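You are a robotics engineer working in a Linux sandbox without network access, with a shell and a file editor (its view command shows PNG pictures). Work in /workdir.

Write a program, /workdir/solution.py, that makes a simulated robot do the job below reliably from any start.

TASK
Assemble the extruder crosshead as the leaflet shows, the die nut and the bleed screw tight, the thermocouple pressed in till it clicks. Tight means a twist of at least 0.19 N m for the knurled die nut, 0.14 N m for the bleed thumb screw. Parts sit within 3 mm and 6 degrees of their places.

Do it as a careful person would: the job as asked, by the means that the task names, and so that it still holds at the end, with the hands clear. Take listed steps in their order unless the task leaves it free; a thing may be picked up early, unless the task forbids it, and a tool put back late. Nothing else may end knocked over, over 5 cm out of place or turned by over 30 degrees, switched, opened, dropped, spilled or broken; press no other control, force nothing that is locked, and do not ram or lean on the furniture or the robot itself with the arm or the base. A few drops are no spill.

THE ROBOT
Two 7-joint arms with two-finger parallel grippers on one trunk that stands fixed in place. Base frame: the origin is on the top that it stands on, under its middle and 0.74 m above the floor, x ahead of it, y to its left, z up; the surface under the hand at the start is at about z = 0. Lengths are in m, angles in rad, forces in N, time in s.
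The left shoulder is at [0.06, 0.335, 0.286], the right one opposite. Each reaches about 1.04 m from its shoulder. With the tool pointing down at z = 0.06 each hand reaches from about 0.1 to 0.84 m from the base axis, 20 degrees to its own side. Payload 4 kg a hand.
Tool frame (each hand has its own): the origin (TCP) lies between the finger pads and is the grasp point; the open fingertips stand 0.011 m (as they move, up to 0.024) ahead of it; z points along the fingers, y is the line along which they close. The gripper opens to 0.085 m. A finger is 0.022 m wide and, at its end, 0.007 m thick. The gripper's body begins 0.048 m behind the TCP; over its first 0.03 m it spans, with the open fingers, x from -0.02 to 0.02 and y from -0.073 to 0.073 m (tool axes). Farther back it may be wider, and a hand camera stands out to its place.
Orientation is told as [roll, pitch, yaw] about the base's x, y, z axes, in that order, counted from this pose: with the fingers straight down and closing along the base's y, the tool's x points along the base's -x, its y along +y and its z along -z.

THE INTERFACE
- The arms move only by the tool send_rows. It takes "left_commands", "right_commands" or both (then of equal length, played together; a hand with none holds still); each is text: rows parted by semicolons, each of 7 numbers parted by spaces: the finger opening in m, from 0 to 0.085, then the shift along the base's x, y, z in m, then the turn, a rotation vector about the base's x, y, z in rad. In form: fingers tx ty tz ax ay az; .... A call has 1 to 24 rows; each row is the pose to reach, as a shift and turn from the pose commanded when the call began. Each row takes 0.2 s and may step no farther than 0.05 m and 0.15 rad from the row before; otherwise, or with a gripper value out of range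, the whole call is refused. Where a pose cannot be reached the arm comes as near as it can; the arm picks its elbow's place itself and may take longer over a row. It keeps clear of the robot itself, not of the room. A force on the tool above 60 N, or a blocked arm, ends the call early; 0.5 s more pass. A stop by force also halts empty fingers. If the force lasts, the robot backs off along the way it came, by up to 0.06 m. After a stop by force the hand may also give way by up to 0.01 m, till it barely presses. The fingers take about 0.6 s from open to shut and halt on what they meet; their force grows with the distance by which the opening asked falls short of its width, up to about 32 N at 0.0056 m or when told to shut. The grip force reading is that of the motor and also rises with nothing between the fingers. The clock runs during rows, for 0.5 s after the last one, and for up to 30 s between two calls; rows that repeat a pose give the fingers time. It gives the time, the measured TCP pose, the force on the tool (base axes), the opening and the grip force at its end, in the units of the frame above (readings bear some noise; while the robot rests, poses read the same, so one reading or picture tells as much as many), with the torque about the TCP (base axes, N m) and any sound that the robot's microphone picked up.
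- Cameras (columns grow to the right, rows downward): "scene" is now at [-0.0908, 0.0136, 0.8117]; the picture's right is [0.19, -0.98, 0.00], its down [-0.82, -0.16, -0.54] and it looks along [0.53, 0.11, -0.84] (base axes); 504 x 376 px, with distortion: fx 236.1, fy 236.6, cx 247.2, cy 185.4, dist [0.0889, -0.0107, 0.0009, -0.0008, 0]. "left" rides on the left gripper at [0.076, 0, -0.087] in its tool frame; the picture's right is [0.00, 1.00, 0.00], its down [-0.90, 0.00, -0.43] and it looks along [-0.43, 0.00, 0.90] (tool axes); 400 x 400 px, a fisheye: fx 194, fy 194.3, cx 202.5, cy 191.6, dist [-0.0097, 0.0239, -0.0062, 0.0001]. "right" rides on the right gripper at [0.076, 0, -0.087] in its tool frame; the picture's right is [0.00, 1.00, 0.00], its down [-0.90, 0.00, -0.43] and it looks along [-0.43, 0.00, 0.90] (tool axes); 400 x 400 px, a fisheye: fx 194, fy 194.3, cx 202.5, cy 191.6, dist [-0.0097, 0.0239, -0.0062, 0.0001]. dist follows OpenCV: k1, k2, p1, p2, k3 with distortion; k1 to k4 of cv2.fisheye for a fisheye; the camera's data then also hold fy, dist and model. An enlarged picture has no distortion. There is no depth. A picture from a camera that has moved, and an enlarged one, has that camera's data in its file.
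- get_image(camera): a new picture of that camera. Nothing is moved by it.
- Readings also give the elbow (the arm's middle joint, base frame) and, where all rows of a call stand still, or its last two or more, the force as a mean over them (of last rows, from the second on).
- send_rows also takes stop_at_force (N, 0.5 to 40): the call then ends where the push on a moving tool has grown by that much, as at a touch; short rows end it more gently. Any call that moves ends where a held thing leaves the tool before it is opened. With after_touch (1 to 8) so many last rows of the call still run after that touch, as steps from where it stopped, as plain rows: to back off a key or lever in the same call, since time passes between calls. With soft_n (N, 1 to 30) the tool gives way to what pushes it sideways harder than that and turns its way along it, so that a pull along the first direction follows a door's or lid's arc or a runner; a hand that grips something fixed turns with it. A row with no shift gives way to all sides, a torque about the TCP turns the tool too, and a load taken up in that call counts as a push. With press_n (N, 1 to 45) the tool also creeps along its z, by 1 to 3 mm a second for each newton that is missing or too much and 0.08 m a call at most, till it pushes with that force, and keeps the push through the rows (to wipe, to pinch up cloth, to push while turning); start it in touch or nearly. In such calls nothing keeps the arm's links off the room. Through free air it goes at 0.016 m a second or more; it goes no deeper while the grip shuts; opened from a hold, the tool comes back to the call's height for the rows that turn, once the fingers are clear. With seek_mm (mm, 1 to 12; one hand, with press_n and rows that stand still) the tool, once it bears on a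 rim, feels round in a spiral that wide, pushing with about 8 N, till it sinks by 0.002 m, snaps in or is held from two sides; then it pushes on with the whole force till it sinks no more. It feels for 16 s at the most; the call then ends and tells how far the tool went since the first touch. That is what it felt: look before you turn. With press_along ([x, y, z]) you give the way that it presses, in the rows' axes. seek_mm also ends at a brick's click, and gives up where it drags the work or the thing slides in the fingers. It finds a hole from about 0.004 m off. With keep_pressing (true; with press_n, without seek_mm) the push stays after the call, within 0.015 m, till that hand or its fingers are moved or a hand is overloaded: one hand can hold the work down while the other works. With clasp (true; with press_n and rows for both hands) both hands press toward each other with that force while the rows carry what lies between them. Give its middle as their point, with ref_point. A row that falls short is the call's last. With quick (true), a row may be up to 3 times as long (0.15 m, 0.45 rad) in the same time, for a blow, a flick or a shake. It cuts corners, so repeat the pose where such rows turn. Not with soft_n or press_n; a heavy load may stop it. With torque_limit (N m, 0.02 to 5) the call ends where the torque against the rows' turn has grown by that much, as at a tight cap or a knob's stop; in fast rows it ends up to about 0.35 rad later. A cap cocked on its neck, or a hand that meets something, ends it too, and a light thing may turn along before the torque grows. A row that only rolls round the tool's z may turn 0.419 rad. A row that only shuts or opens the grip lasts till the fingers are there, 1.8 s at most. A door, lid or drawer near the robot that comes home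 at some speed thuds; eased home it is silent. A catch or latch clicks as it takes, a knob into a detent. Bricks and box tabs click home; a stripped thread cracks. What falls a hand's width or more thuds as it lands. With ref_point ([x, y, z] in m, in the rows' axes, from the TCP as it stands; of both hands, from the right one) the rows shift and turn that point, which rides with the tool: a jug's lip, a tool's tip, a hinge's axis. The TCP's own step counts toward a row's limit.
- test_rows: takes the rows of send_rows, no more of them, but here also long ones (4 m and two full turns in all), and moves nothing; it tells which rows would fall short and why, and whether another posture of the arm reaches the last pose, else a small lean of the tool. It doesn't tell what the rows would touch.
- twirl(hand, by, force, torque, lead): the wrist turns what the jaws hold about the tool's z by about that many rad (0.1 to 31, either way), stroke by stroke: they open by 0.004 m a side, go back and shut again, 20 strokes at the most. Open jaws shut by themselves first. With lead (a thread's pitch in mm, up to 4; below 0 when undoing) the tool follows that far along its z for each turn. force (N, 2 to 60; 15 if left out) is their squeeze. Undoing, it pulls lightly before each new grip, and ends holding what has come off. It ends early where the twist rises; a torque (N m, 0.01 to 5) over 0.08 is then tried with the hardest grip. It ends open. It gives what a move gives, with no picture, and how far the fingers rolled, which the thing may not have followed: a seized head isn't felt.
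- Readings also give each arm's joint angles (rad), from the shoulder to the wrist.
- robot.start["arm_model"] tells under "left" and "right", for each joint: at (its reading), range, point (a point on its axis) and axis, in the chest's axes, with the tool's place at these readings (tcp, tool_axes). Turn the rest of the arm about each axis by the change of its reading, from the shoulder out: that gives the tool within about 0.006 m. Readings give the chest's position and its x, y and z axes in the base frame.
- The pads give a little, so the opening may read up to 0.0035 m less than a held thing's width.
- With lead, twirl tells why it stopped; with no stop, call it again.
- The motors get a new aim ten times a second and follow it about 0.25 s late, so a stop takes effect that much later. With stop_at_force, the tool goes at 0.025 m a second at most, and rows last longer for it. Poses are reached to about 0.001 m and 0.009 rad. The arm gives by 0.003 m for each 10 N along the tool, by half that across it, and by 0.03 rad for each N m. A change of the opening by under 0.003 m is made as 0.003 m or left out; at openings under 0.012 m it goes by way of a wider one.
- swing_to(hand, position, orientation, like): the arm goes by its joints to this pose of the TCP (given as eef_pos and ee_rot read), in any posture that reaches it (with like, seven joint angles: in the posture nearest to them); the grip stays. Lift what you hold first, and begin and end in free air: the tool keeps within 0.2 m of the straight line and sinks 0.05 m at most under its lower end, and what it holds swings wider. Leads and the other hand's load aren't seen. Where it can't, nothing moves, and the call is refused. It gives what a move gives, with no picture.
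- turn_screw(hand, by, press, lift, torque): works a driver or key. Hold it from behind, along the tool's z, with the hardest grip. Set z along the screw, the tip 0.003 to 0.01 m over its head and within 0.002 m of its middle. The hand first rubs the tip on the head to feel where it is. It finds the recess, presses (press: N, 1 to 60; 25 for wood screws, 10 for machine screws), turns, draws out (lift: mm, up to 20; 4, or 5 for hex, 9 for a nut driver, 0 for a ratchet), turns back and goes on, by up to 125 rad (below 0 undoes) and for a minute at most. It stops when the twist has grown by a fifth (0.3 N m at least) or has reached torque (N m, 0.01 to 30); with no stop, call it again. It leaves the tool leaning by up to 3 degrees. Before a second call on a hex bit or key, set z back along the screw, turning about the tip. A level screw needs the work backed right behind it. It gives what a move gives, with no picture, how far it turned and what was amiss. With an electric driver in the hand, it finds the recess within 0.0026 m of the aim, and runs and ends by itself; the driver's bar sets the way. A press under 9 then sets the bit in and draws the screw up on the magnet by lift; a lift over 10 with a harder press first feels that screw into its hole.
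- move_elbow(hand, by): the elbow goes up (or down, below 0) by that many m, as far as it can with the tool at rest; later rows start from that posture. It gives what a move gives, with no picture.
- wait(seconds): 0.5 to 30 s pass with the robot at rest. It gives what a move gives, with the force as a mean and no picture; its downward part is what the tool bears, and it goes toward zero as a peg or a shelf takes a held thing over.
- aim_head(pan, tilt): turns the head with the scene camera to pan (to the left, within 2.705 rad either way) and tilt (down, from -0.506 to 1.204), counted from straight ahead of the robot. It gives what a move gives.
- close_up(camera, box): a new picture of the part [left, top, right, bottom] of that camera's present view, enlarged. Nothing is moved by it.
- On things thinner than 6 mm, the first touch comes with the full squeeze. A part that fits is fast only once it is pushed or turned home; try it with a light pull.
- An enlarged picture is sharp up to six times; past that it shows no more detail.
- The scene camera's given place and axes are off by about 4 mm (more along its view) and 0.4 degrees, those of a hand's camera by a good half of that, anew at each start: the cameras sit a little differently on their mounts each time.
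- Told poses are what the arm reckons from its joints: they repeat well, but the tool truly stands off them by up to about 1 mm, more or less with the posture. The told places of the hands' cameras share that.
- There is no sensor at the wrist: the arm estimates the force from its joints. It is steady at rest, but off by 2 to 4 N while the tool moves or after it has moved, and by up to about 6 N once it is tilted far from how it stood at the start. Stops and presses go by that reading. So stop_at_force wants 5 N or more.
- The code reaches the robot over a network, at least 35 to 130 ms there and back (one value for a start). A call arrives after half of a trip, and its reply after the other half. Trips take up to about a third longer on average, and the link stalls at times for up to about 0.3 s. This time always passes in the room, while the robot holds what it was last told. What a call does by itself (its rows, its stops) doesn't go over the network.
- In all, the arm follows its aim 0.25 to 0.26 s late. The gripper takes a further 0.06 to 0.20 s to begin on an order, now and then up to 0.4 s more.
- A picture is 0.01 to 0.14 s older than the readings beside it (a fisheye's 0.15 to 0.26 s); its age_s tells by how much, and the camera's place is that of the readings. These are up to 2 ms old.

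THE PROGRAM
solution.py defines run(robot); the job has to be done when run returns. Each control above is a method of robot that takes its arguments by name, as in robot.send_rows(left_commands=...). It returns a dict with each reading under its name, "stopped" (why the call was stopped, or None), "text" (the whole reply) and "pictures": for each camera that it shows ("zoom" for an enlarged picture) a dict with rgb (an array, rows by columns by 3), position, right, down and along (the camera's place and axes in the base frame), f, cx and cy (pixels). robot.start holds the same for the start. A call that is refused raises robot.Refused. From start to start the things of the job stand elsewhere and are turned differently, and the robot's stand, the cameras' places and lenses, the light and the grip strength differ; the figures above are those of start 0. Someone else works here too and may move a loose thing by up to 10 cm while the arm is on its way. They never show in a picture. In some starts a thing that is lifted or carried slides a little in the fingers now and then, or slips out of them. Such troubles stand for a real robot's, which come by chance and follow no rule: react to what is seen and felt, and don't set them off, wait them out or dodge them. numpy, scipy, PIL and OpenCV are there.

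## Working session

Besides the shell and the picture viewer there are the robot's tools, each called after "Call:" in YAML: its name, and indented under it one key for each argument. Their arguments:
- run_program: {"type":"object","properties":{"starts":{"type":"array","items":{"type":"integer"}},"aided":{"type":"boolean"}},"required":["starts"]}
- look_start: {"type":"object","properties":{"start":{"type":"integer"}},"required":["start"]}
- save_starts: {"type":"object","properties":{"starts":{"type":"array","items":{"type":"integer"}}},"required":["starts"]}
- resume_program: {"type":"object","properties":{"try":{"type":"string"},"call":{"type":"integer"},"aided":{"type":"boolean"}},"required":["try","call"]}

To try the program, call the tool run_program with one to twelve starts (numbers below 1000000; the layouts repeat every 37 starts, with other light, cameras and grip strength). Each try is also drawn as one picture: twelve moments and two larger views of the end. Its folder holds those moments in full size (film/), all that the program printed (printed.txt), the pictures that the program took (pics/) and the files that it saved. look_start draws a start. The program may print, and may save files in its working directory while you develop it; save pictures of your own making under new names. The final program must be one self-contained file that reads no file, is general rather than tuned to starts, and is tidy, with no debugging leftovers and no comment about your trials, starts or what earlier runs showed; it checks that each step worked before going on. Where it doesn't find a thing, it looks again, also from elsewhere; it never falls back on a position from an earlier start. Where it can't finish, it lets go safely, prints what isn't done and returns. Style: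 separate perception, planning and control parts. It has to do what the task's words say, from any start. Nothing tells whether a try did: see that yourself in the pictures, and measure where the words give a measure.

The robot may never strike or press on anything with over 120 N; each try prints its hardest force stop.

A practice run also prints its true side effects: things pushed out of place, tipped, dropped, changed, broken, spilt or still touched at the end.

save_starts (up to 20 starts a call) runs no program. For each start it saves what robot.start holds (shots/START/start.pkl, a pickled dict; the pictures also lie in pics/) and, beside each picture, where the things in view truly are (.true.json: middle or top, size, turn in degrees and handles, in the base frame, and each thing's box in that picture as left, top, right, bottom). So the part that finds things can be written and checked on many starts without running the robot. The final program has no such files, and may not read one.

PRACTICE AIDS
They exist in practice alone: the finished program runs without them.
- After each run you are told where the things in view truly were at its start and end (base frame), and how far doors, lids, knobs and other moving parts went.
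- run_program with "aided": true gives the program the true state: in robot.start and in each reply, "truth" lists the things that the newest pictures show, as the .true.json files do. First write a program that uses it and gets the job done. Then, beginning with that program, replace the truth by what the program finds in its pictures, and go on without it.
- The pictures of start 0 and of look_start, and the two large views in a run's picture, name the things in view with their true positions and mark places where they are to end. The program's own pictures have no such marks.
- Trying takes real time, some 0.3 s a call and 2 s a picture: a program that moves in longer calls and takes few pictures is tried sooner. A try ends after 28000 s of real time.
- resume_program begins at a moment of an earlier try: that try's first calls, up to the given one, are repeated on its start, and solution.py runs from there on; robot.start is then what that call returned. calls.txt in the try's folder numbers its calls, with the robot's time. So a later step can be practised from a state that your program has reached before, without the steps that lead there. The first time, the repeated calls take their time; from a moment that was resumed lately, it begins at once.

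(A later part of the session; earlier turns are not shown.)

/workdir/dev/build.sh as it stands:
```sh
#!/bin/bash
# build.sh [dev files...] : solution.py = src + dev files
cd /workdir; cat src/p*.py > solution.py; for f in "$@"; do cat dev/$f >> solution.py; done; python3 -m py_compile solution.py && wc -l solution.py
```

```bash
cd /workdir; cat src/p7_control.py
```

```text
# ======================================================================================
# Control: the robot's moves and readings
# ======================================================================================

class Rig:
    """The robot's controls, with its latest readings."""

    def __init__(self, robot):
        self.robot, self.readings = robot, dict(robot.start)
        self.lenses = dict(robot.start["pictures"])
        self.arms = {hand: Arm(robot.start["arm_model"][hand], np.array(robot.start["chest position"]))
                     for hand in HANDS}
        self.asked = {hand: WIDEST for hand in HANDS}
        self.mounts = {camera: np.eye(4) for camera in self.lenses}
        self.clicks = 0     # how many have been heard

    def call(self, name, **arguments):
        try:
            reply = getattr(self.robot, name)(**arguments)
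        except self.robot.Refused as refusal:
            raise Refusal(f"{name} was refused: {refusal}") from refusal
        self.readings.update(reply)
        self.clicks += any(line.startswith("heard") and ("snap" in line or "click" in line)
                           for line in reply["text"].splitlines())
        return reply

    @property
    def joints(self):
        return {hand: np.array(self.readings[f"{hand}_joint angles"]) for hand in HANDS}

    def tool(self, hand):
        axes = Rotation.from_euler("xyz", self.readings[f"{hand}_ee_rot"]).as_matrix() @ FINGERS_DOWN
        return frame(self.readings[f"{hand}_eef_pos"], axes)

    def width(self, hand):
        return self.readings[f"{hand}_width"]

    def bodies(self):
        """The robot as it stands."""
        arms = (self.arms[hand].bodies(self.joints[hand], self.width(hand), self.tool(hand)) for hand in HANDS)
        return [TRUNK, *chain(*arms)]

    def send(self, hand, steps, **options):
        """Sends rows, given as shifts and turns, with the opening last asked."""
        rows = "; ".join(" ".join(f"{value:.5f}" for value in (self.asked[hand], *step)) for step in steps)
        return self.call("send_rows", **{f"{hand}_commands": rows}, **options)

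    def move(self, hand, *poses, stride=0.025, rest=0, **options):
        """Takes the tool straight through the poses, then rests for so many rows."""
        path = [self.tool(hand)]
        for pose in poses:
            start, change = path[-1], change_between(path[-1], pose)
            count = int(max(np.linalg.norm(change[:3]) / stride, np.linalg.norm(change[3:]) / 0.13)) + 1
            path += [changed(start, change * (k + 1) / count) for k in range(count)]
        path += path[-1:] * rest
        for k in range(0, len(path) - 1, 24):
            reply = self.send(hand, [change_between(path[k], pose) for pose in path[k + 1:k + 25]], **options)
            if reply["stopped"]:
                break
        return reply

    def glide(self, hand, *poses, near=8 * MM, **options):
        """A move through free air, which has to end near its aim."""
        stopped = self.move(hand, *poses, **options)["stopped"]
        if stopped:
            raise Trouble(f"the {hand} hand was stopped: {stopped}")
        if not alike(self.tool(hand), poses[-1], near, 10 * near):
            raise Trouble(f"the {hand} hand fell short of its aim")

    def stay(self, hand, rows, **options):
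        return self.send(hand, np.zeros((rows, 6)), **options)

    def fingers(self, hand, opening):
        self.asked[hand] = opening
        self.stay(hand, 2)

    def twirl(self, hand, **arguments):
        reply = self.call("twirl", hand=hand, **arguments)
        self.asked[hand] = min(self.width(hand), WIDEST)
        return reply

    def swing(self, hand, joints):
        """Takes the arm straight through its joints to a posture; whether the robot agreed to."""
        pose = self.arms[hand].tool_pose(joints)
        angles = Rotation.from_matrix(pose[:3, :3] @ FINGERS_DOWN).as_euler("xyz")
        try:
            reply = self.call("swing_to", hand=hand, position=pose[:3, 3].tolist(), orientation=angles.tolist(),
                              like=joints.tolist())
        except Refusal:
            return False
        if reply["stopped"]:
            trouble = Trouble if "left the tool" in reply["stopped"] else Bump
            raise trouble(f"the {hand} arm was stopped on its way: {reply['stopped']}")
        return True

    def camera(self, name):
        """A view with that camera's lens and its present place, but no fresh picture."""
        view = View(self.lenses[name], self.mounts[name], self.bodies())
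        if name in HANDS:
            view.pose = self.tool(name) @ HAND_CAMERA @ self.mounts[name]
        return view

    def aim_head(self, target):
        """Turns the head toward a point, and gives its whole view."""
        x, y, z = target - self.camera("scene").eye
        self.call("aim_head", pan=float(np.arctan2(y, x)), tilt=float(min(np.arctan2(-z, np.hypot(x, y)), 1.2)))
        self.call("wait", seconds=0.5)
        self.lenses["scene"] = self.call("get_image", camera="scene")["pictures"]["scene"]
        return self.camera("scene")

    def close_up(self, name, target, span):
        """An enlarged picture that is about `span` wide at the target."""
        camera = self.camera(name)
        half = np.clip(span / camera.pixel_size(target) / 2, camera.size[0] / 12, camera.size[0] / 3)
        half = half * camera.size / camera.size[0]
        middle = np.clip(camera.project(target), half, camera.size - half)
        box = np.r_[middle - half, middle + half].round().astype(int).tolist()
        return View(self.call("close_up", camera=name, box=box)["pictures"]["zoom"], self.mounts[name], camera.robot)


class Pilot:
    """Takes the arms from place to place along planned routes."""

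    def __init__(self, rig, planner):
        self.rig, self.planner = rig, planner
        self.at_work = HANDS[0]     # the hand that was last sent somewhere

    def travel(self, hand, goal, load=()):
        """Brings an arm into a posture; `load` are points of what it holds, in the tool frame."""
        rig, arm = self.rig, self.rig.arms[hand]
        points = np.vstack([hand_points(round(rig.width(hand) / MM)), *load])
        lowest = placed(rig.tool(hand), points)[:, 2].min()
        if lowest < TALLEST:
            rig.glide(hand, shifted(rig.tool(hand), (TALLEST + 0.03 - lowest) * EZ))
        for _ in range(4):
            start = rig.joints[hand]
            if np.abs(goal - start).max() < 0.3 and alike(arm.tool_pose(goal), arm.tool_pose(start), 0.025, 0.05):
                return
            route = self.planner.space(hand, rig.joints[other(hand)]).route(start, goal, points)
            if not route:
                self.planner.dead_ends[hand] += [start, goal]
                raise Trouble(f"the {hand} arm has no clear way")
            for posture in (piece for a, b in zip([start, *route], route) for piece in arm.strides(a, b)):
                with self.backing_off(hand):
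                    if not self.swing(hand, posture):
                        break
        raise Trouble(f"the {hand} arm does not take the posture planned for it")

    @contextmanager
    def backing_off(self, hand):
        """If the arm meets something, it goes back, and later routes keep away from that place."""
        start = self.rig.joints[hand]
        try:
            yield
        except Bump:
            self.planner.bumps.append(Body(BUMP, self.rig.tool(hand)))
            self.swing(hand, start)
            raise

    def swing(self, hand, posture):
        """Takes an arm straight through its joints; whether it came near the posture. A swing that the
        robot refuses is halved, and a short one is driven in rows."""
        rig, start = self.rig, self.rig.joints[hand]
        if not rig.swing(hand, posture):
            if np.abs(posture - start).max() > 0.35:
                return self.swing(hand, (start + posture) / 2) and self.swing(hand, posture)
            rig.glide(hand, *map(rig.arms[hand].tool_pose, ((start + posture) / 2, posture)), near=0.02)
        return np.abs(posture - rig.joints[hand]).max() < 0.3

    def park(self, *hands):
        for hand in hands:
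            self.travel(hand, self.planner.parked(hand, self.rig.joints))

    def go_to(self, hand, posture, tool, opening, load=()):
        """Brings a hand to rest at a tool pose and opening, with the other arm out of the way."""
        self.park(other(hand))
        self.at_work = hand
        self.travel(hand, posture, load)
        self.rig.asked[hand] = opening
        self.rig.glide(hand, tool, rest=3)

    @contextmanager
    def down_at(self, hand, stop):
        """However the work at a stop ends, the hand goes back up as high as its hover."""
        try:
            yield
        except Trouble:
            self.planner.shunned.append(stop.tool)
            raise
        finally:
            self.rise(hand, stop)

    def rise(self, hand, stop):
        for _ in range(3):
            tool = self.rig.tool(hand)
            height = (stop.hover - tool)[:3, 3] @ stop.way
            steps = (shifted(tool, share * height * stop.way) for share in (0.05, 0.15, 1))
            if not self.rig.move(hand, *steps, rest=2)["stopped"]:
                return
        raise Trouble(f"the {hand} hand does not come up freely")


# ======================================================================================
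# Control: handling the parts
# ======================================================================================

OVER_HEAD = 22 * MM * EZ    # from the grip on a screw or nut to where the pads are clear of it
LANDINGS = 9                # how often a part is tried at its seat before it is gripped anew


@dataclass(eq=False)
class Hold:
    """A part in a hand."""
    hand: str
    kind: Kind
    grip: Grip

    def part(self, tool):
        return Part(self.kind.shape, tool @ inverse(self.grip.pose), self.kind, quality=1.0)


class Handler:
    """Takes parts up, sets them down, and fits and fastens them, by sight and by touch."""

    def __init__(self, rig, pilot, planner, scene):
        self.rig, self.pilot, self.planner, self.scene, self.hold = rig, pilot, planner, scene, None

    def take(self, part, leg):
        """Grips a loose part and lifts it to the hover."""
        rig, hand, grip = self.rig, leg.hand, leg.grip
        part, pick = self.approach(part, leg)
        with self.pilot.down_at(hand, pick):
            rig.glide(hand, shifted(pick.tool, 0.045 * pick.way), rest=2)
            found, support = self.pinpoint(hand, part)
            tool = grip.tool_at(found, pick.tool)
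            rig.move(hand, shifted(tool, 0.035 * pick.way), tool, stop_at_force=10)
            if not alike(tool, rig.tool(hand), 2.5 * MM, 0.1):
                raise Trouble(f"the fingers met something on their way to the {part.kind.name}")
            rig.fingers(hand, 0)
            width = rig.width(hand)
            if not (3 * MM if grip.rough else grip.width - 2.5 * MM) < width < grip.width + 2.5 * MM:
                self.scene.disown(part, mistaken=support < 0.7)
                rig.fingers(hand, grip.opening(TAKING_GAP) * MM)
                raise Trouble(f"the fingers shut to {width / MM:.1f} mm on the {part.kind.name}")
            self.scene.loose.remove(part)
            self.hold = Hold(hand, part.kind, grip)

    def approach(self, part, leg):
        """Brings the open hand over a part; gives the part as it is seen from there, and the stop for it."""
        rig, hand, opening = self.rig, leg.hand, leg.grip.opening(TAKING_GAP) * MM
        self.pilot.go_to(hand, leg.pick.joints, leg.pick.hover, opening)
        part = self.scene.sighted(rig.close_up(hand, part.middle, 0.3), part)
        station = replace(self.planner.at_part(part, rig.joints), leeway=MM)
        picks = station.handiest(hand, leg.grip, rig.joints[hand], 4)
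        if not picks:
            raise Trouble(f"the {part.kind.name} lies otherwise than it seemed from afar")
        self.pilot.go_to(hand, picks[0].joints, picks[0].hover, opening)
        return part, picks[0]

    def pinpoint(self, hand, part):
        """A part as it is measured from just over it, and the share of its edges that was found. It has
        to be where it was thought to be, unless the trunk is in the camera's way."""
        view = self.rig.close_up(hand, part.middle, 0.04 + 2 * part.shape.radius)
        found, support = self.scene.measure(view, part)
        if support < 0.3 and TRUNK.hides(part.middle[None], view.eye)[0]:
            return part, support
        if support < 0.3:
            self.scene.disown(part)
            raise Trouble(f"the {part.kind.name} is not where it was thought to be")
        if not found.resembles(part, 5 * MM):
            self.scene.exchange(part, found)
            raise Trouble(f"the {part.kind.name} lies otherwise than it seemed")
        return found, support

    def holding(self):
        """Whether the part that was taken is still between the fingers."""
        if self.hold and self.rig.width(self.hold.hand) < 2 * MM:
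            self.hold = None
        return bool(self.hold)

    def regard(self):
        """Measures how the held part sits in the fingers; gives the view and the part."""
        rig, hold = self.rig, self.hold
        if not self.holding():
            raise Trouble("the part has slipped out of the fingers")
        tool = rig.tool(hold.hand)
        part = hold.part(tool)
        view = rig.close_up(hold.hand, (part.middle + part.pose[:3, 3]) / 2, 0.1 + 1.5 * part.shape.radius)
        part, support = measure_held(view, part, tool, hold.grip.width, self.scene.fixed())
        if support < 0.25:
            raise Trouble(f"the {hold.kind.name} does not sit in the fingers as it was taken")
        hold.grip = Grip(inverse(part.pose) @ tool, hold.grip.width)
        return view, part

    def carry_to(self, station):
        """Brings the held part to the hover of a station, and gives the stop there."""
        hand, kind, grip = self.hold.hand, self.hold.kind, self.hold.grip
        stops = replace(station, leeway=3 * MM).handiest(hand, grip, self.rig.joints[hand])
        if not stops:
            raise Trouble(f"the {kind.name} cannot be put down as it sits in the fingers")
        self.pilot.go_to(hand, stops[0].joints, stops[0].hover, 0, local(grip.pose, kind.shape.skin(6 * MM)))
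        return stops[0]

    def release(self):
        self.rig.fingers(self.hold.hand, self.hold.grip.opening(LEAVING_GAP) * MM)
        self.hold = None

    def set_down(self, station):
        """Leaves the held part at a rest on the bench."""
        rig, hold = self.rig, self.hold
        stop = self.carry_to(station)
        if not hold.grip.rough:
            with suppress(Trouble):
                self.regard()
                if not alike(hold.grip.tool_at(station.part, stop.tool), stop.tool, 0.02, 0.1):
                    stop = self.carry_to(station)
        if not self.holding():
            raise Trouble(f"the {hold.kind.name} has slipped out of the fingers")
        with self.pilot.down_at(hold.hand, stop):
            tool = hold.grip.tool_at(station.part, stop.tool)
            if not alike(tool, stop.tool, 0.02, 0.1):
                tool = stop.tool
            rig.glide(hold.hand, shifted(tool, 0.04 * stop.way))
            rig.move(hold.hand, shifted(tool, 5 * MM * stop.way), shifted(tool, -8 * MM * EZ), stop_at_force=6)
            part = hold.part(rig.tool(hold.hand))
            astray = (part.middle - station.part.middle) * (1, 1, 0)
            self.scene.loose.append(part.moved(shifted(station.part.pose, astray)))
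            self.release()

    def put_aside(self):
        """Sets down whatever is still held, on any free place."""
        if self.holding():
            rests = self.planner.at_rests(self.hold.kind, self.planner.spaces(self.rig.joints))
            for rest in sorted(rests, key=lambda rest: rest.leaning(self.hold.grip).min()):
                with suppress(Trouble):
                    self.set_down(rest)
                if not self.holding():
                    return
            self.let_go()

    def let_go(self):
        """Lowers the held part onto whatever is under it, and leaves it there."""
        rig, hold, tool = self.rig, self.hold, self.rig.tool(self.hold.hand)
        rig.move(hold.hand, shifted(tool, -tool[2, 3] * EZ), stop_at_force=6)
        if hold.part(rig.tool(hold.hand)).lowest < TALLEST:
            self.release()
        rig.glide(hold.hand, tool)
        if self.holding():
            raise Trouble(f"the {hold.kind.name} cannot be put down")

    def insert(self, seat, station):
        """Leaves the held part in its seat. Where it meets the rim, it is lifted and tried a little aside."""
        misses = []
        for _ in range(LANDINGS):
            stop = self.carry_to(station)
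            with self.pilot.down_at(self.hold.hand, stop):
                home = self.lower(seat, stop, next_spot(misses, stop.tool[:3, 1]))
                if home is not None:
                    if self.sinks(seat, home):
                        return self.release()
                    misses.append((self.rig.tool(self.hold.hand) - home)[:3, 3] * (1, 1, 0))
        self.planner.shunned.append(stop.tool)
        raise Trouble(f"the {seat.kind.name} does not go in")

    def aim(self, seat):
        """The tool's pose that has the held part at home, as both look from here."""
        view, part = self.regard()
        crosshead = measure_crosshead(view, self.scene.crosshead, [part, *self.scene.fitted.values()])
        return self.hold.grip.tool_at(seat.part(crosshead), self.rig.tool(self.hold.hand))

    def lower(self, seat, stop, aside):
        """Lowers the held part till it bears. Gives the tool's pose that has it at home, or None
        if it has shifted too far in the fingers for this stop."""
        for ups, rest in (((seat.clear + 7,), 2), ((seat.clear + 5, -6), 0)):
            home = self.aim(seat)
            if not alike(home, stop.tool, 8 * MM, 0.07):
                return None
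            poses = (shifted(home, aside + up * MM * EZ) for up in ups)
            self.rig.move(self.hold.hand, *poses, rest=rest, stop_at_force=8)
        return home

    def sinks(self, seat, home):
        """Whether the lowered part has gone in, if need be after a harder push."""
        rig, hand = self.rig, self.hold.hand

        def height():
            if not self.holding():
                raise Trouble("the part has slipped out of the fingers")
            return (rig.tool(hand) - home)[2, 3] / MM - seat.thread

        if height() > 2.5:
            rig.move(hand, shifted(rig.tool(hand), -(height() + 6) * MM * EZ), stop_at_force=14)
        return height() < max(2.5, (seat.mouth - seat.thread) / 4)

    def seated(self, hand, seat):
        """The part at a seat, and its height over home, as a hand's camera shows them."""
        view = self.rig.close_up(hand, seat.part(self.scene.crosshead).middle + 0.01 * EZ, 0.15)
        part, height = self.scene.seated(view, seat)
        if not part:
            raise Trouble(f"the {seat.kind.name} is not to be seen at its seat")
        return part, height

    def click_in(self, seat):
        """Pushes on a part with shut fingers; whether it clicked."""
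        rig, grip, before = self.rig, pushing_grip(seat.kind), self.rig.clicks
        hand, stop, _ = self.planner.from_above(self.scene.fitted[seat], grip, rig.joints)
        self.pilot.go_to(hand, stop.joints, stop.hover, 0)
        tool = grip.tool_at(upright(self.seated(hand, seat)[0]), stop.tool)
        with self.pilot.down_at(hand, stop):
            rig.glide(hand, shifted(tool, 8 * MM * EZ))
            rig.move(hand, shifted(tool, -10 * MM * EZ), stop_at_force=8)
            for force in (seat.push, 1.4 * seat.push, 1.8 * seat.push):
                if rig.clicks == before:
                    rig.stay(hand, 8, press_n=force)
        return rig.clicks > before

    def screw_in(self, seat):
        """Turns a part down its thread for as long as the arm's posture allows; whether it is tight."""
        rig, grip, heights, stalls = self.rig, turning_grip(seat.kind), [], 0
        hand, stop, stroke = self.planner.from_above(self.scene.fitted[seat], grip, rig.joints, STROKES)
        self.pilot.go_to(hand, stop.joints, stop.hover, grip.opening(TAKING_GAP) * MM)
        space = self.planner.space(hand, rig.joints[other(hand)], self.scene.fitted[seat])
        four_turns = round(4 * np.pi / stroke)
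        with self.pilot.down_at(hand, stop):
            rig.glide(hand, shifted(stop.tool, OVER_HEAD), rest=2)
            while True:
                part, height = self.seated(hand, seat)
                heights.append(height)
                tool = grip.tool_at(upright(part), stop.tool)
                if stalls > 1 and height < 2.5 * MM:
                    return True
                if stalls > 1 or (len(heights) > four_turns and heights[-1 - four_turns] - height < MM):
                    self.unscrew(hand, seat, tool, height, stroke)
                    raise Trouble(f"the {seat.kind.name} stays {height / MM:.1f} mm above its seat")
                if not space.rolls(rig.joints[hand], shifted(tool, OVER_HEAD), stroke, 8 * MM)[0]:
                    return False
                rolled, stalled = self.turn_once(hand, seat, tool, stroke)
                stalls = stalled * (1 + stalls * (rolled < 0.3))

    def turn_once(self, hand, seat, tool, stroke):
        """One stroke of the wrist, from over a part and back there; how far it rolled, and whether it
        stalled. A stroke below zero undoes the part."""
        rig, wound = self.rig, tool @ frame(axes=turn(EZ, -stroke))
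        rig.glide(hand, shifted(wound, OVER_HEAD))
        rig.move(hand, wound, stop_at_force=10)
        if not alike(wound, rig.tool(hand), 4 * MM, 0.1):
            raise Trouble(f"the fingers met something on their way to the {seat.kind.name}")
        twist, lead = (seat.twist, seat.lead) if stroke > 0 else (1.5 * seat.twist, -seat.lead)
        reply = rig.twirl(hand, by=float(2 * stroke), force=15, torque=twist, lead=lead)
        if stroke < 0:
            rig.fingers(hand, turning_grip(seat.kind).opening(TAKING_GAP) * MM)
        rig.glide(hand, shifted(rig.tool(hand), OVER_HEAD), shifted(tool, OVER_HEAD), rest=1)
        return reply["fingers rolled"], "twist" in (reply["stopped"] or "")

    def unscrew(self, hand, seat, tool, height, stroke):
        """Backs a part off its thread, and counts it as loose again."""
        left = max(seat.thread - height / MM, 0)
        for risen in np.arange(0, left + seat.lead, seat.lead * stroke / np.pi):
            self.turn_once(hand, seat, shifted(tool, min(risen, left) * MM * EZ), -stroke)
        self.scene.loose.append(self.seated(hand, seat)[0])
        del self.scene.fitted[seat]
```

```bash
cd /workdir; cat src/p8_lookout.py src/p9_job.py
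```

```text
# ======================================================================================
# The job: looking over the bench
# ======================================================================================

def find_bench(rig):
    """The scene with the crosshead roughly placed; the head looks round if it is not in view."""
    view = rig.camera("scene")
    for target in ((0.3, 0, 0), (0.3, 0.3, 0), (0.3, -0.3, 0), (0.7, 0, 0), None):
        crosshead = find_crosshead(view)
        if crosshead:
            return Scene(crosshead)
        if target:
            view = rig.aim_head(np.array(target))
    raise Trouble("the crosshead is not to be seen")


class Lookout:
    """Takes the pictures that keep the scene up to date."""

    def __init__(self, rig, pilot, planner, scene):
        self.rig, self.pilot, self.planner, self.scene = rig, pilot, planner, scene

    def begin(self):
        """Places the leaflet and the crosshead, and with the crosshead finds how the cameras sit."""
        rig, scene = self.rig, self.scene
        self.pilot.park(*HANDS)
        self.place_leaflet(rig.aim_head(scene.crosshead.middle))
        views = {hand: list(self.views_round(hand, scene.crosshead.middle, 0.26, 0.28)) for hand in HANDS}
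        scene.crosshead, mounts = calibrate(scene.crosshead, views)
        self.pilot.park(*HANDS)
        view = rig.close_up("scene", (scene.crosshead.middle + scene.rack.middle) / 2, 0.7)
        rig.mounts.update(mounts, scene=head_mount(view, [scene.crosshead, scene.rack]))

    def place_leaflet(self, view):
        scene = self.scene
        near = scene.leaflet.pose if scene.leaflet else scene.crosshead.pose @ frame((0, 0.29, 0))
        match = find_leaflet(view, near, [scene.crosshead, scene.rack, scene.wall])
        if match.quality > 0.5:
            scene.leaflet = match.body

    def views_round(self, hand, target, distance, span):
        """Close-ups of a place from up to three sides."""
        views = []
        for _ in range(3):
            outlooks = (outlook for outlook in self.planner.outlooks(hand, target, distance, self.rig.joints)
                        if all(angle_between(outlook.camera[:3, 0], view.pose[:3, 0]) > 1.5 for view in views))
            if not self.stand_at(hand, outlooks):
                return
            views.append(self.rig.close_up(hand, target, span))
            yield views[-1]

    def stand_at(self, hand, outlooks):
        """Takes a hand to the first of some outlooks that it can get to."""
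        for outlook in islice(outlooks, 4):
            with suppress(Trouble):
                self.pilot.go_to(hand, outlook.joints, outlook.camera @ inverse(HAND_CAMERA), WIDEST)
                return True
        return False

    def survey(self):
        """Looks over the bench with the head, until nothing is missing."""
        rig, scene = self.rig, self.scene
        self.pilot.park(*HANDS)
        self.place_leaflet(rig.aim_head(scene.crosshead.middle))
        todo, scene.seen[:] = scene.clear_in(rig.camera("scene")), False
        places = scene.places()
        while todo.any() and (scene.missing() or scene.remoteness()[todo].min() < 1):
            first = places[todo][scene.remoteness()[todo].argmin()]
            target = places[todo & (np.linalg.norm(places - first, axis=1) < 0.2)].mean(0) + 0.03 * EZ
            scene.update(rig.close_up("scene", target, 0.48))
            todo &= ~scene.seen & (np.linalg.norm(places - first, axis=1) > 0.05)

    def search(self, kinds, looks):
        """Looks with the hands where nothing has looked yet, while one of some kinds is missing."""
        scene, places = self.scene, self.scene.places()
        taken = Obstacles([scene.crosshead, *scene.barred(), *self.planner.stands])
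        todo = taken.distance(places + 5 * MM * EZ, 0.01) > 0
        for _ in range(looks):
            todo &= ~scene.seen
            if not todo.any() or not set(kinds) & set(scene.missing()):
                return
            around = np.linalg.norm(places[todo, None] - places[todo], axis=2) < 0.1
            target = places[todo][(around @ np.exp(-scene.remoteness()[todo] ** 4 / 2)).argmax()]
            self.look_at(target + 0.03 * EZ)
            todo &= np.linalg.norm(places - target, axis=1) > 0.05

    def look_at(self, target):
        """Looks at a place from above with whichever hand is handier, and measures what lies right there."""
        joints, scene = self.rig.joints, self.scene
        choices = [(hand, list(islice(self.planner.outlooks(hand, target, 0.3, joints), 4))) for hand in HANDS]
        for hand, outlooks in sorted(choices, key=lambda choice: choice[1][0].cost if choice[1] else np.inf):
            if self.stand_at(hand, outlooks):
                view = self.rig.close_up(hand, target, 0.36)
                scene.update(view)
                for part in [part for part in scene.loose if level_distance(part.middle, target) < 0.02]:
                    scene.sharpened(view, part)
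                return

    def look_on_crosshead(self):
        """Looks for loose parts on top of the crosshead, where they are not sought otherwise."""
        self.scene.levels = LOW_LEVELS + HIGH_LEVELS
        self.look_at(self.scene.crosshead.middle + 0.03 * EZ)
        self.scene.levels = LOW_LEVELS

    def find(self, kind):
        """The loose parts of a kind; if none is known, it looks ever more thoroughly."""
        scene = self.scene
        if not scene.found(kind):
            scene.forget_doubtful()
            self.survey()
            self.search([kind], 10)
        if not scene.found(kind):
            self.look_on_crosshead()
        if not scene.found(kind):
            scene.forget_doubtful()
            scene.mistaken.clear()
            scene.seen[:] = False
            self.search([kind], 25)
        return scene.found(kind)


# ======================================================================================
# The job: the leaflet's steps
# ======================================================================================

ATTEMPTS = 16


class Job:
    """Does the steps in their order, each until it is seen, heard or felt to be done."""

    def __init__(self, rig, scene):
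        self.rig, self.scene = rig, scene
        self.planner = Planner(rig.arms, scene)
        self.pilot = Pilot(rig, self.planner)
        self.lookout = Lookout(rig, self.pilot, self.planner, scene)
        self.handler = Handler(rig, self.pilot, self.planner, scene)

    def prepare(self):
        for _ in range(3):
            try:
                self.lookout.begin()
                return self.lookout.survey()
            except Trouble as trouble:
                print(f"Looking over the bench: {trouble}.")
        raise Trouble("the bench could not be measured")

    def complete(self, seat):
        self.planner.forget_mishaps()
        patience = ATTEMPTS
        while patience > 0:
            patience -= 1
            try:
                if seat not in self.scene.fitted:
                    self.advance(seat)
                if seat in self.scene.fitted and self.fasten(seat):
                    return
            except Trouble as trouble:
                print(f"Fitting the {seat.kind.name}: {trouble}.")
                patience -= 4 * isinstance(trouble, Lost)
                with suppress(Trouble):
                    self.recover(seat)
        raise Trouble(f"the {seat.kind.name} could not be fitted")

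    def advance(self, seat):
        """Takes a part one leg of the way to its seat."""
        self.handler.put_aside()
        part, leg = self.next_leg(seat)
        self.handler.take(part, leg)
        if not leg.grip.rough:
            self.handler.regard()
        if leg.target.enclosed:
            self.handler.insert(seat, leg.target)
            self.confirm(seat)
        else:
            self.handler.set_down(leg.target)

    def next_leg(self, seat):
        """A part to take next and its leg: toward the seat, or else to where there is more room."""
        parts = self.lookout.find(seat.kind)
        if not parts:
            raise Lost("it is nowhere to be seen")
        parts.sort(key=lambda part: level_distance(part.middle, self.scene.crosshead.middle))
        for part in parts:
            if leg := self.planner.leg(part, seat, self.rig.joints):
                return part, leg
        for part in parts:
            if clearing := self.planner.clearing(part, seat, self.rig.joints):
                return clearing
        for part in parts:
            self.scene.loose.remove(part)
        self.lookout.look_at(parts[0].middle)
        raise Trouble("no way was found to grip it where it seems to lie")

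    def confirm(self, seat, least=0.4):
        """Counts a part as fitted if it is seen at its seat, and no clearer view has shown it out of place;
        else it is loose again, or lost."""
        hand, target, astray = self.pilot.at_work, seat.part(self.scene.crosshead).middle + 0.01 * EZ, []
        self.scene.fitted.pop(seat, None)
        for view in chain([self.rig.close_up(hand, target, 0.15)], self.lookout.views_round(hand, target, 0.2, 0.15)):
            part, height = self.scene.seated(view, seat, least)
            sits = height < (seat.thread + 2) * MM and angle_between(part.axis, EZ) < 0.08
            if sits and all(part.quality > rival.quality - 0.15 for rival in astray):
                self.scene.fitted[seat] = part
                return
            astray += [part] * bool(part)
        if len(astray) > 1:
            self.scene.loose.append(max(astray, key=lambda part: part.quality))
        raise Trouble("it does not sit in its place")

    def fasten(self, seat):
        """Does what a fitted part still needs; whether it is fast."""
        if seat.twist:
            return self.handler.screw_in(seat)
        return not seat.push or self.rig.clicks or self.handler.click_in(seat)

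    def recover(self, seat):
        """Empties the hand, and looks for a part that went astray: at its seat and under the hand."""
        under = self.rig.tool(self.pilot.at_work)[:3, 3] * (1, 1, 0) + 0.02 * EZ
        self.handler.put_aside()
        at_seat = level_distance(under, seat.part(self.scene.crosshead).middle) < 0.04
        if seat in self.scene.fitted or (at_seat and seat.kind in self.scene.missing()):
            with suppress(Trouble):
                self.confirm(seat, 0.4 if seat in self.scene.fitted else 0.62)
        if seat.kind in self.scene.missing():
            self.lookout.look_at(under)

    def leave(self):
        """Lets go of what is held and takes the hands clear."""
        with suppress(Trouble):
            self.handler.put_aside()
        for hand in (self.pilot.at_work, other(self.pilot.at_work)):
            with suppress(Trouble):
                self.pilot.park(hand)


def run(robot):
    rig, job, steps = Rig(robot), None, list(SEATS)
    try:
        job = Job(rig, find_bench(rig))
        job.prepare()
        while steps:
            job.complete(steps[0])
            steps.pop(0)
    except Trouble as trouble:
        print(f"Stopped: {trouble}. Not done: {', '.join(seat.kind.name for seat in steps)}.")
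    finally:
        if job:
            job.leave()
```

```bash
cd /workdir; export OMP_NUM_THREADS=1 OPENBLAS_NUM_THREADS=1; dev/build.sh logx.py; cp -r src src_v9; cd dev; timeout 500 python3 fake.py 9 2>&1 | tail -15
```

```text
2714 solution.py
  #388 close_up {'camera': 'left', 'box': [108, 111, 298, 301]}
  #389 505.1 send_rows l  [ 251.7 -157.3  156. ] w66.0 F [0 0 0] q [ 1.43  0.66  0.41  1.47 -0.28  1.07 -1.76]
  #390 505.8 send_rows l {'stop_at_force': 10} [ 251.7 -157.3  134. ] w66.0 F [0 0 0] q [ 1.43  0.69  0.4   1.49 -0.29  1.02 -1.75]
  #391 505.8 twirl l {'by': 3.141592653589793, 'force': 15, 'torque': 0.3, 'lead': 2} [ 251.7 -157.3  134. ] w70.0 F [0 0 0] q [ 1.43  0.69  0.4   1.49 -0.29  1.02 -1.75]
  #392 509.3 send_rows l  [ 251.7 -157.3  156. ] w70.0 F [0 0 0] q [ 1.19  0.64  0.    1.45 -0.    1.05 -0.41]
  #393 close_up {'camera': 'left', 'box': [107, 111, 298, 301]}
  #394 512.4 send_rows l  [ 251.7 -157.3  156. ] w70.0 F [0 0 0] q [ 1.43  0.66  0.41  1.47 -0.28  1.07 -1.76]
  #395 513.1 send_rows l {'stop_at_force': 10} [ 251.7 -157.3  134. ] w70.0 F [0 0 0] q [ 1.43  0.69  0.4   1.49 -0.29  1.02 -1.75]
  #396 513.1 twirl l {'by': 3.141592653589793, 'force': 15, 'torque': 0.3, 'lead': 2} [ 251.7 -157.3  134. ] w70.0 F [0 0 0] q [ 1.43  0.69  0.4   1.49 -0.29  1.02 -1.75]
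  #397 516.6 send_rows l  [ 251.7 -157.3  156. ] w70.0 F [0 0 0] q [ 1.19  0.64  0.    1.45 -0.    1.05 -0.41]
  #398 close_up {'camera': 'left', 'box': [107, 111, 298, 301]}
  #399 518.5 send_rows l  [ 251.8 -157.3  224.2] w70.0 F [0 0 0] q [ 1.19  0.57  0.    1.34 -0.    1.23 -0.41]
  #400 522.2 swing_to l  [512.4 214.7 444.6] w70.0 F [0 0 0] q [0. 0. 0. 0. 0. 0. 0.]
  #401 525.9 swing_to l  [309.6 538.6 609.6] w70.0 F [0 0 0] q [0. 0. 0. 0. 0. 0. 0.]
cpu 143s mem 243MB
```

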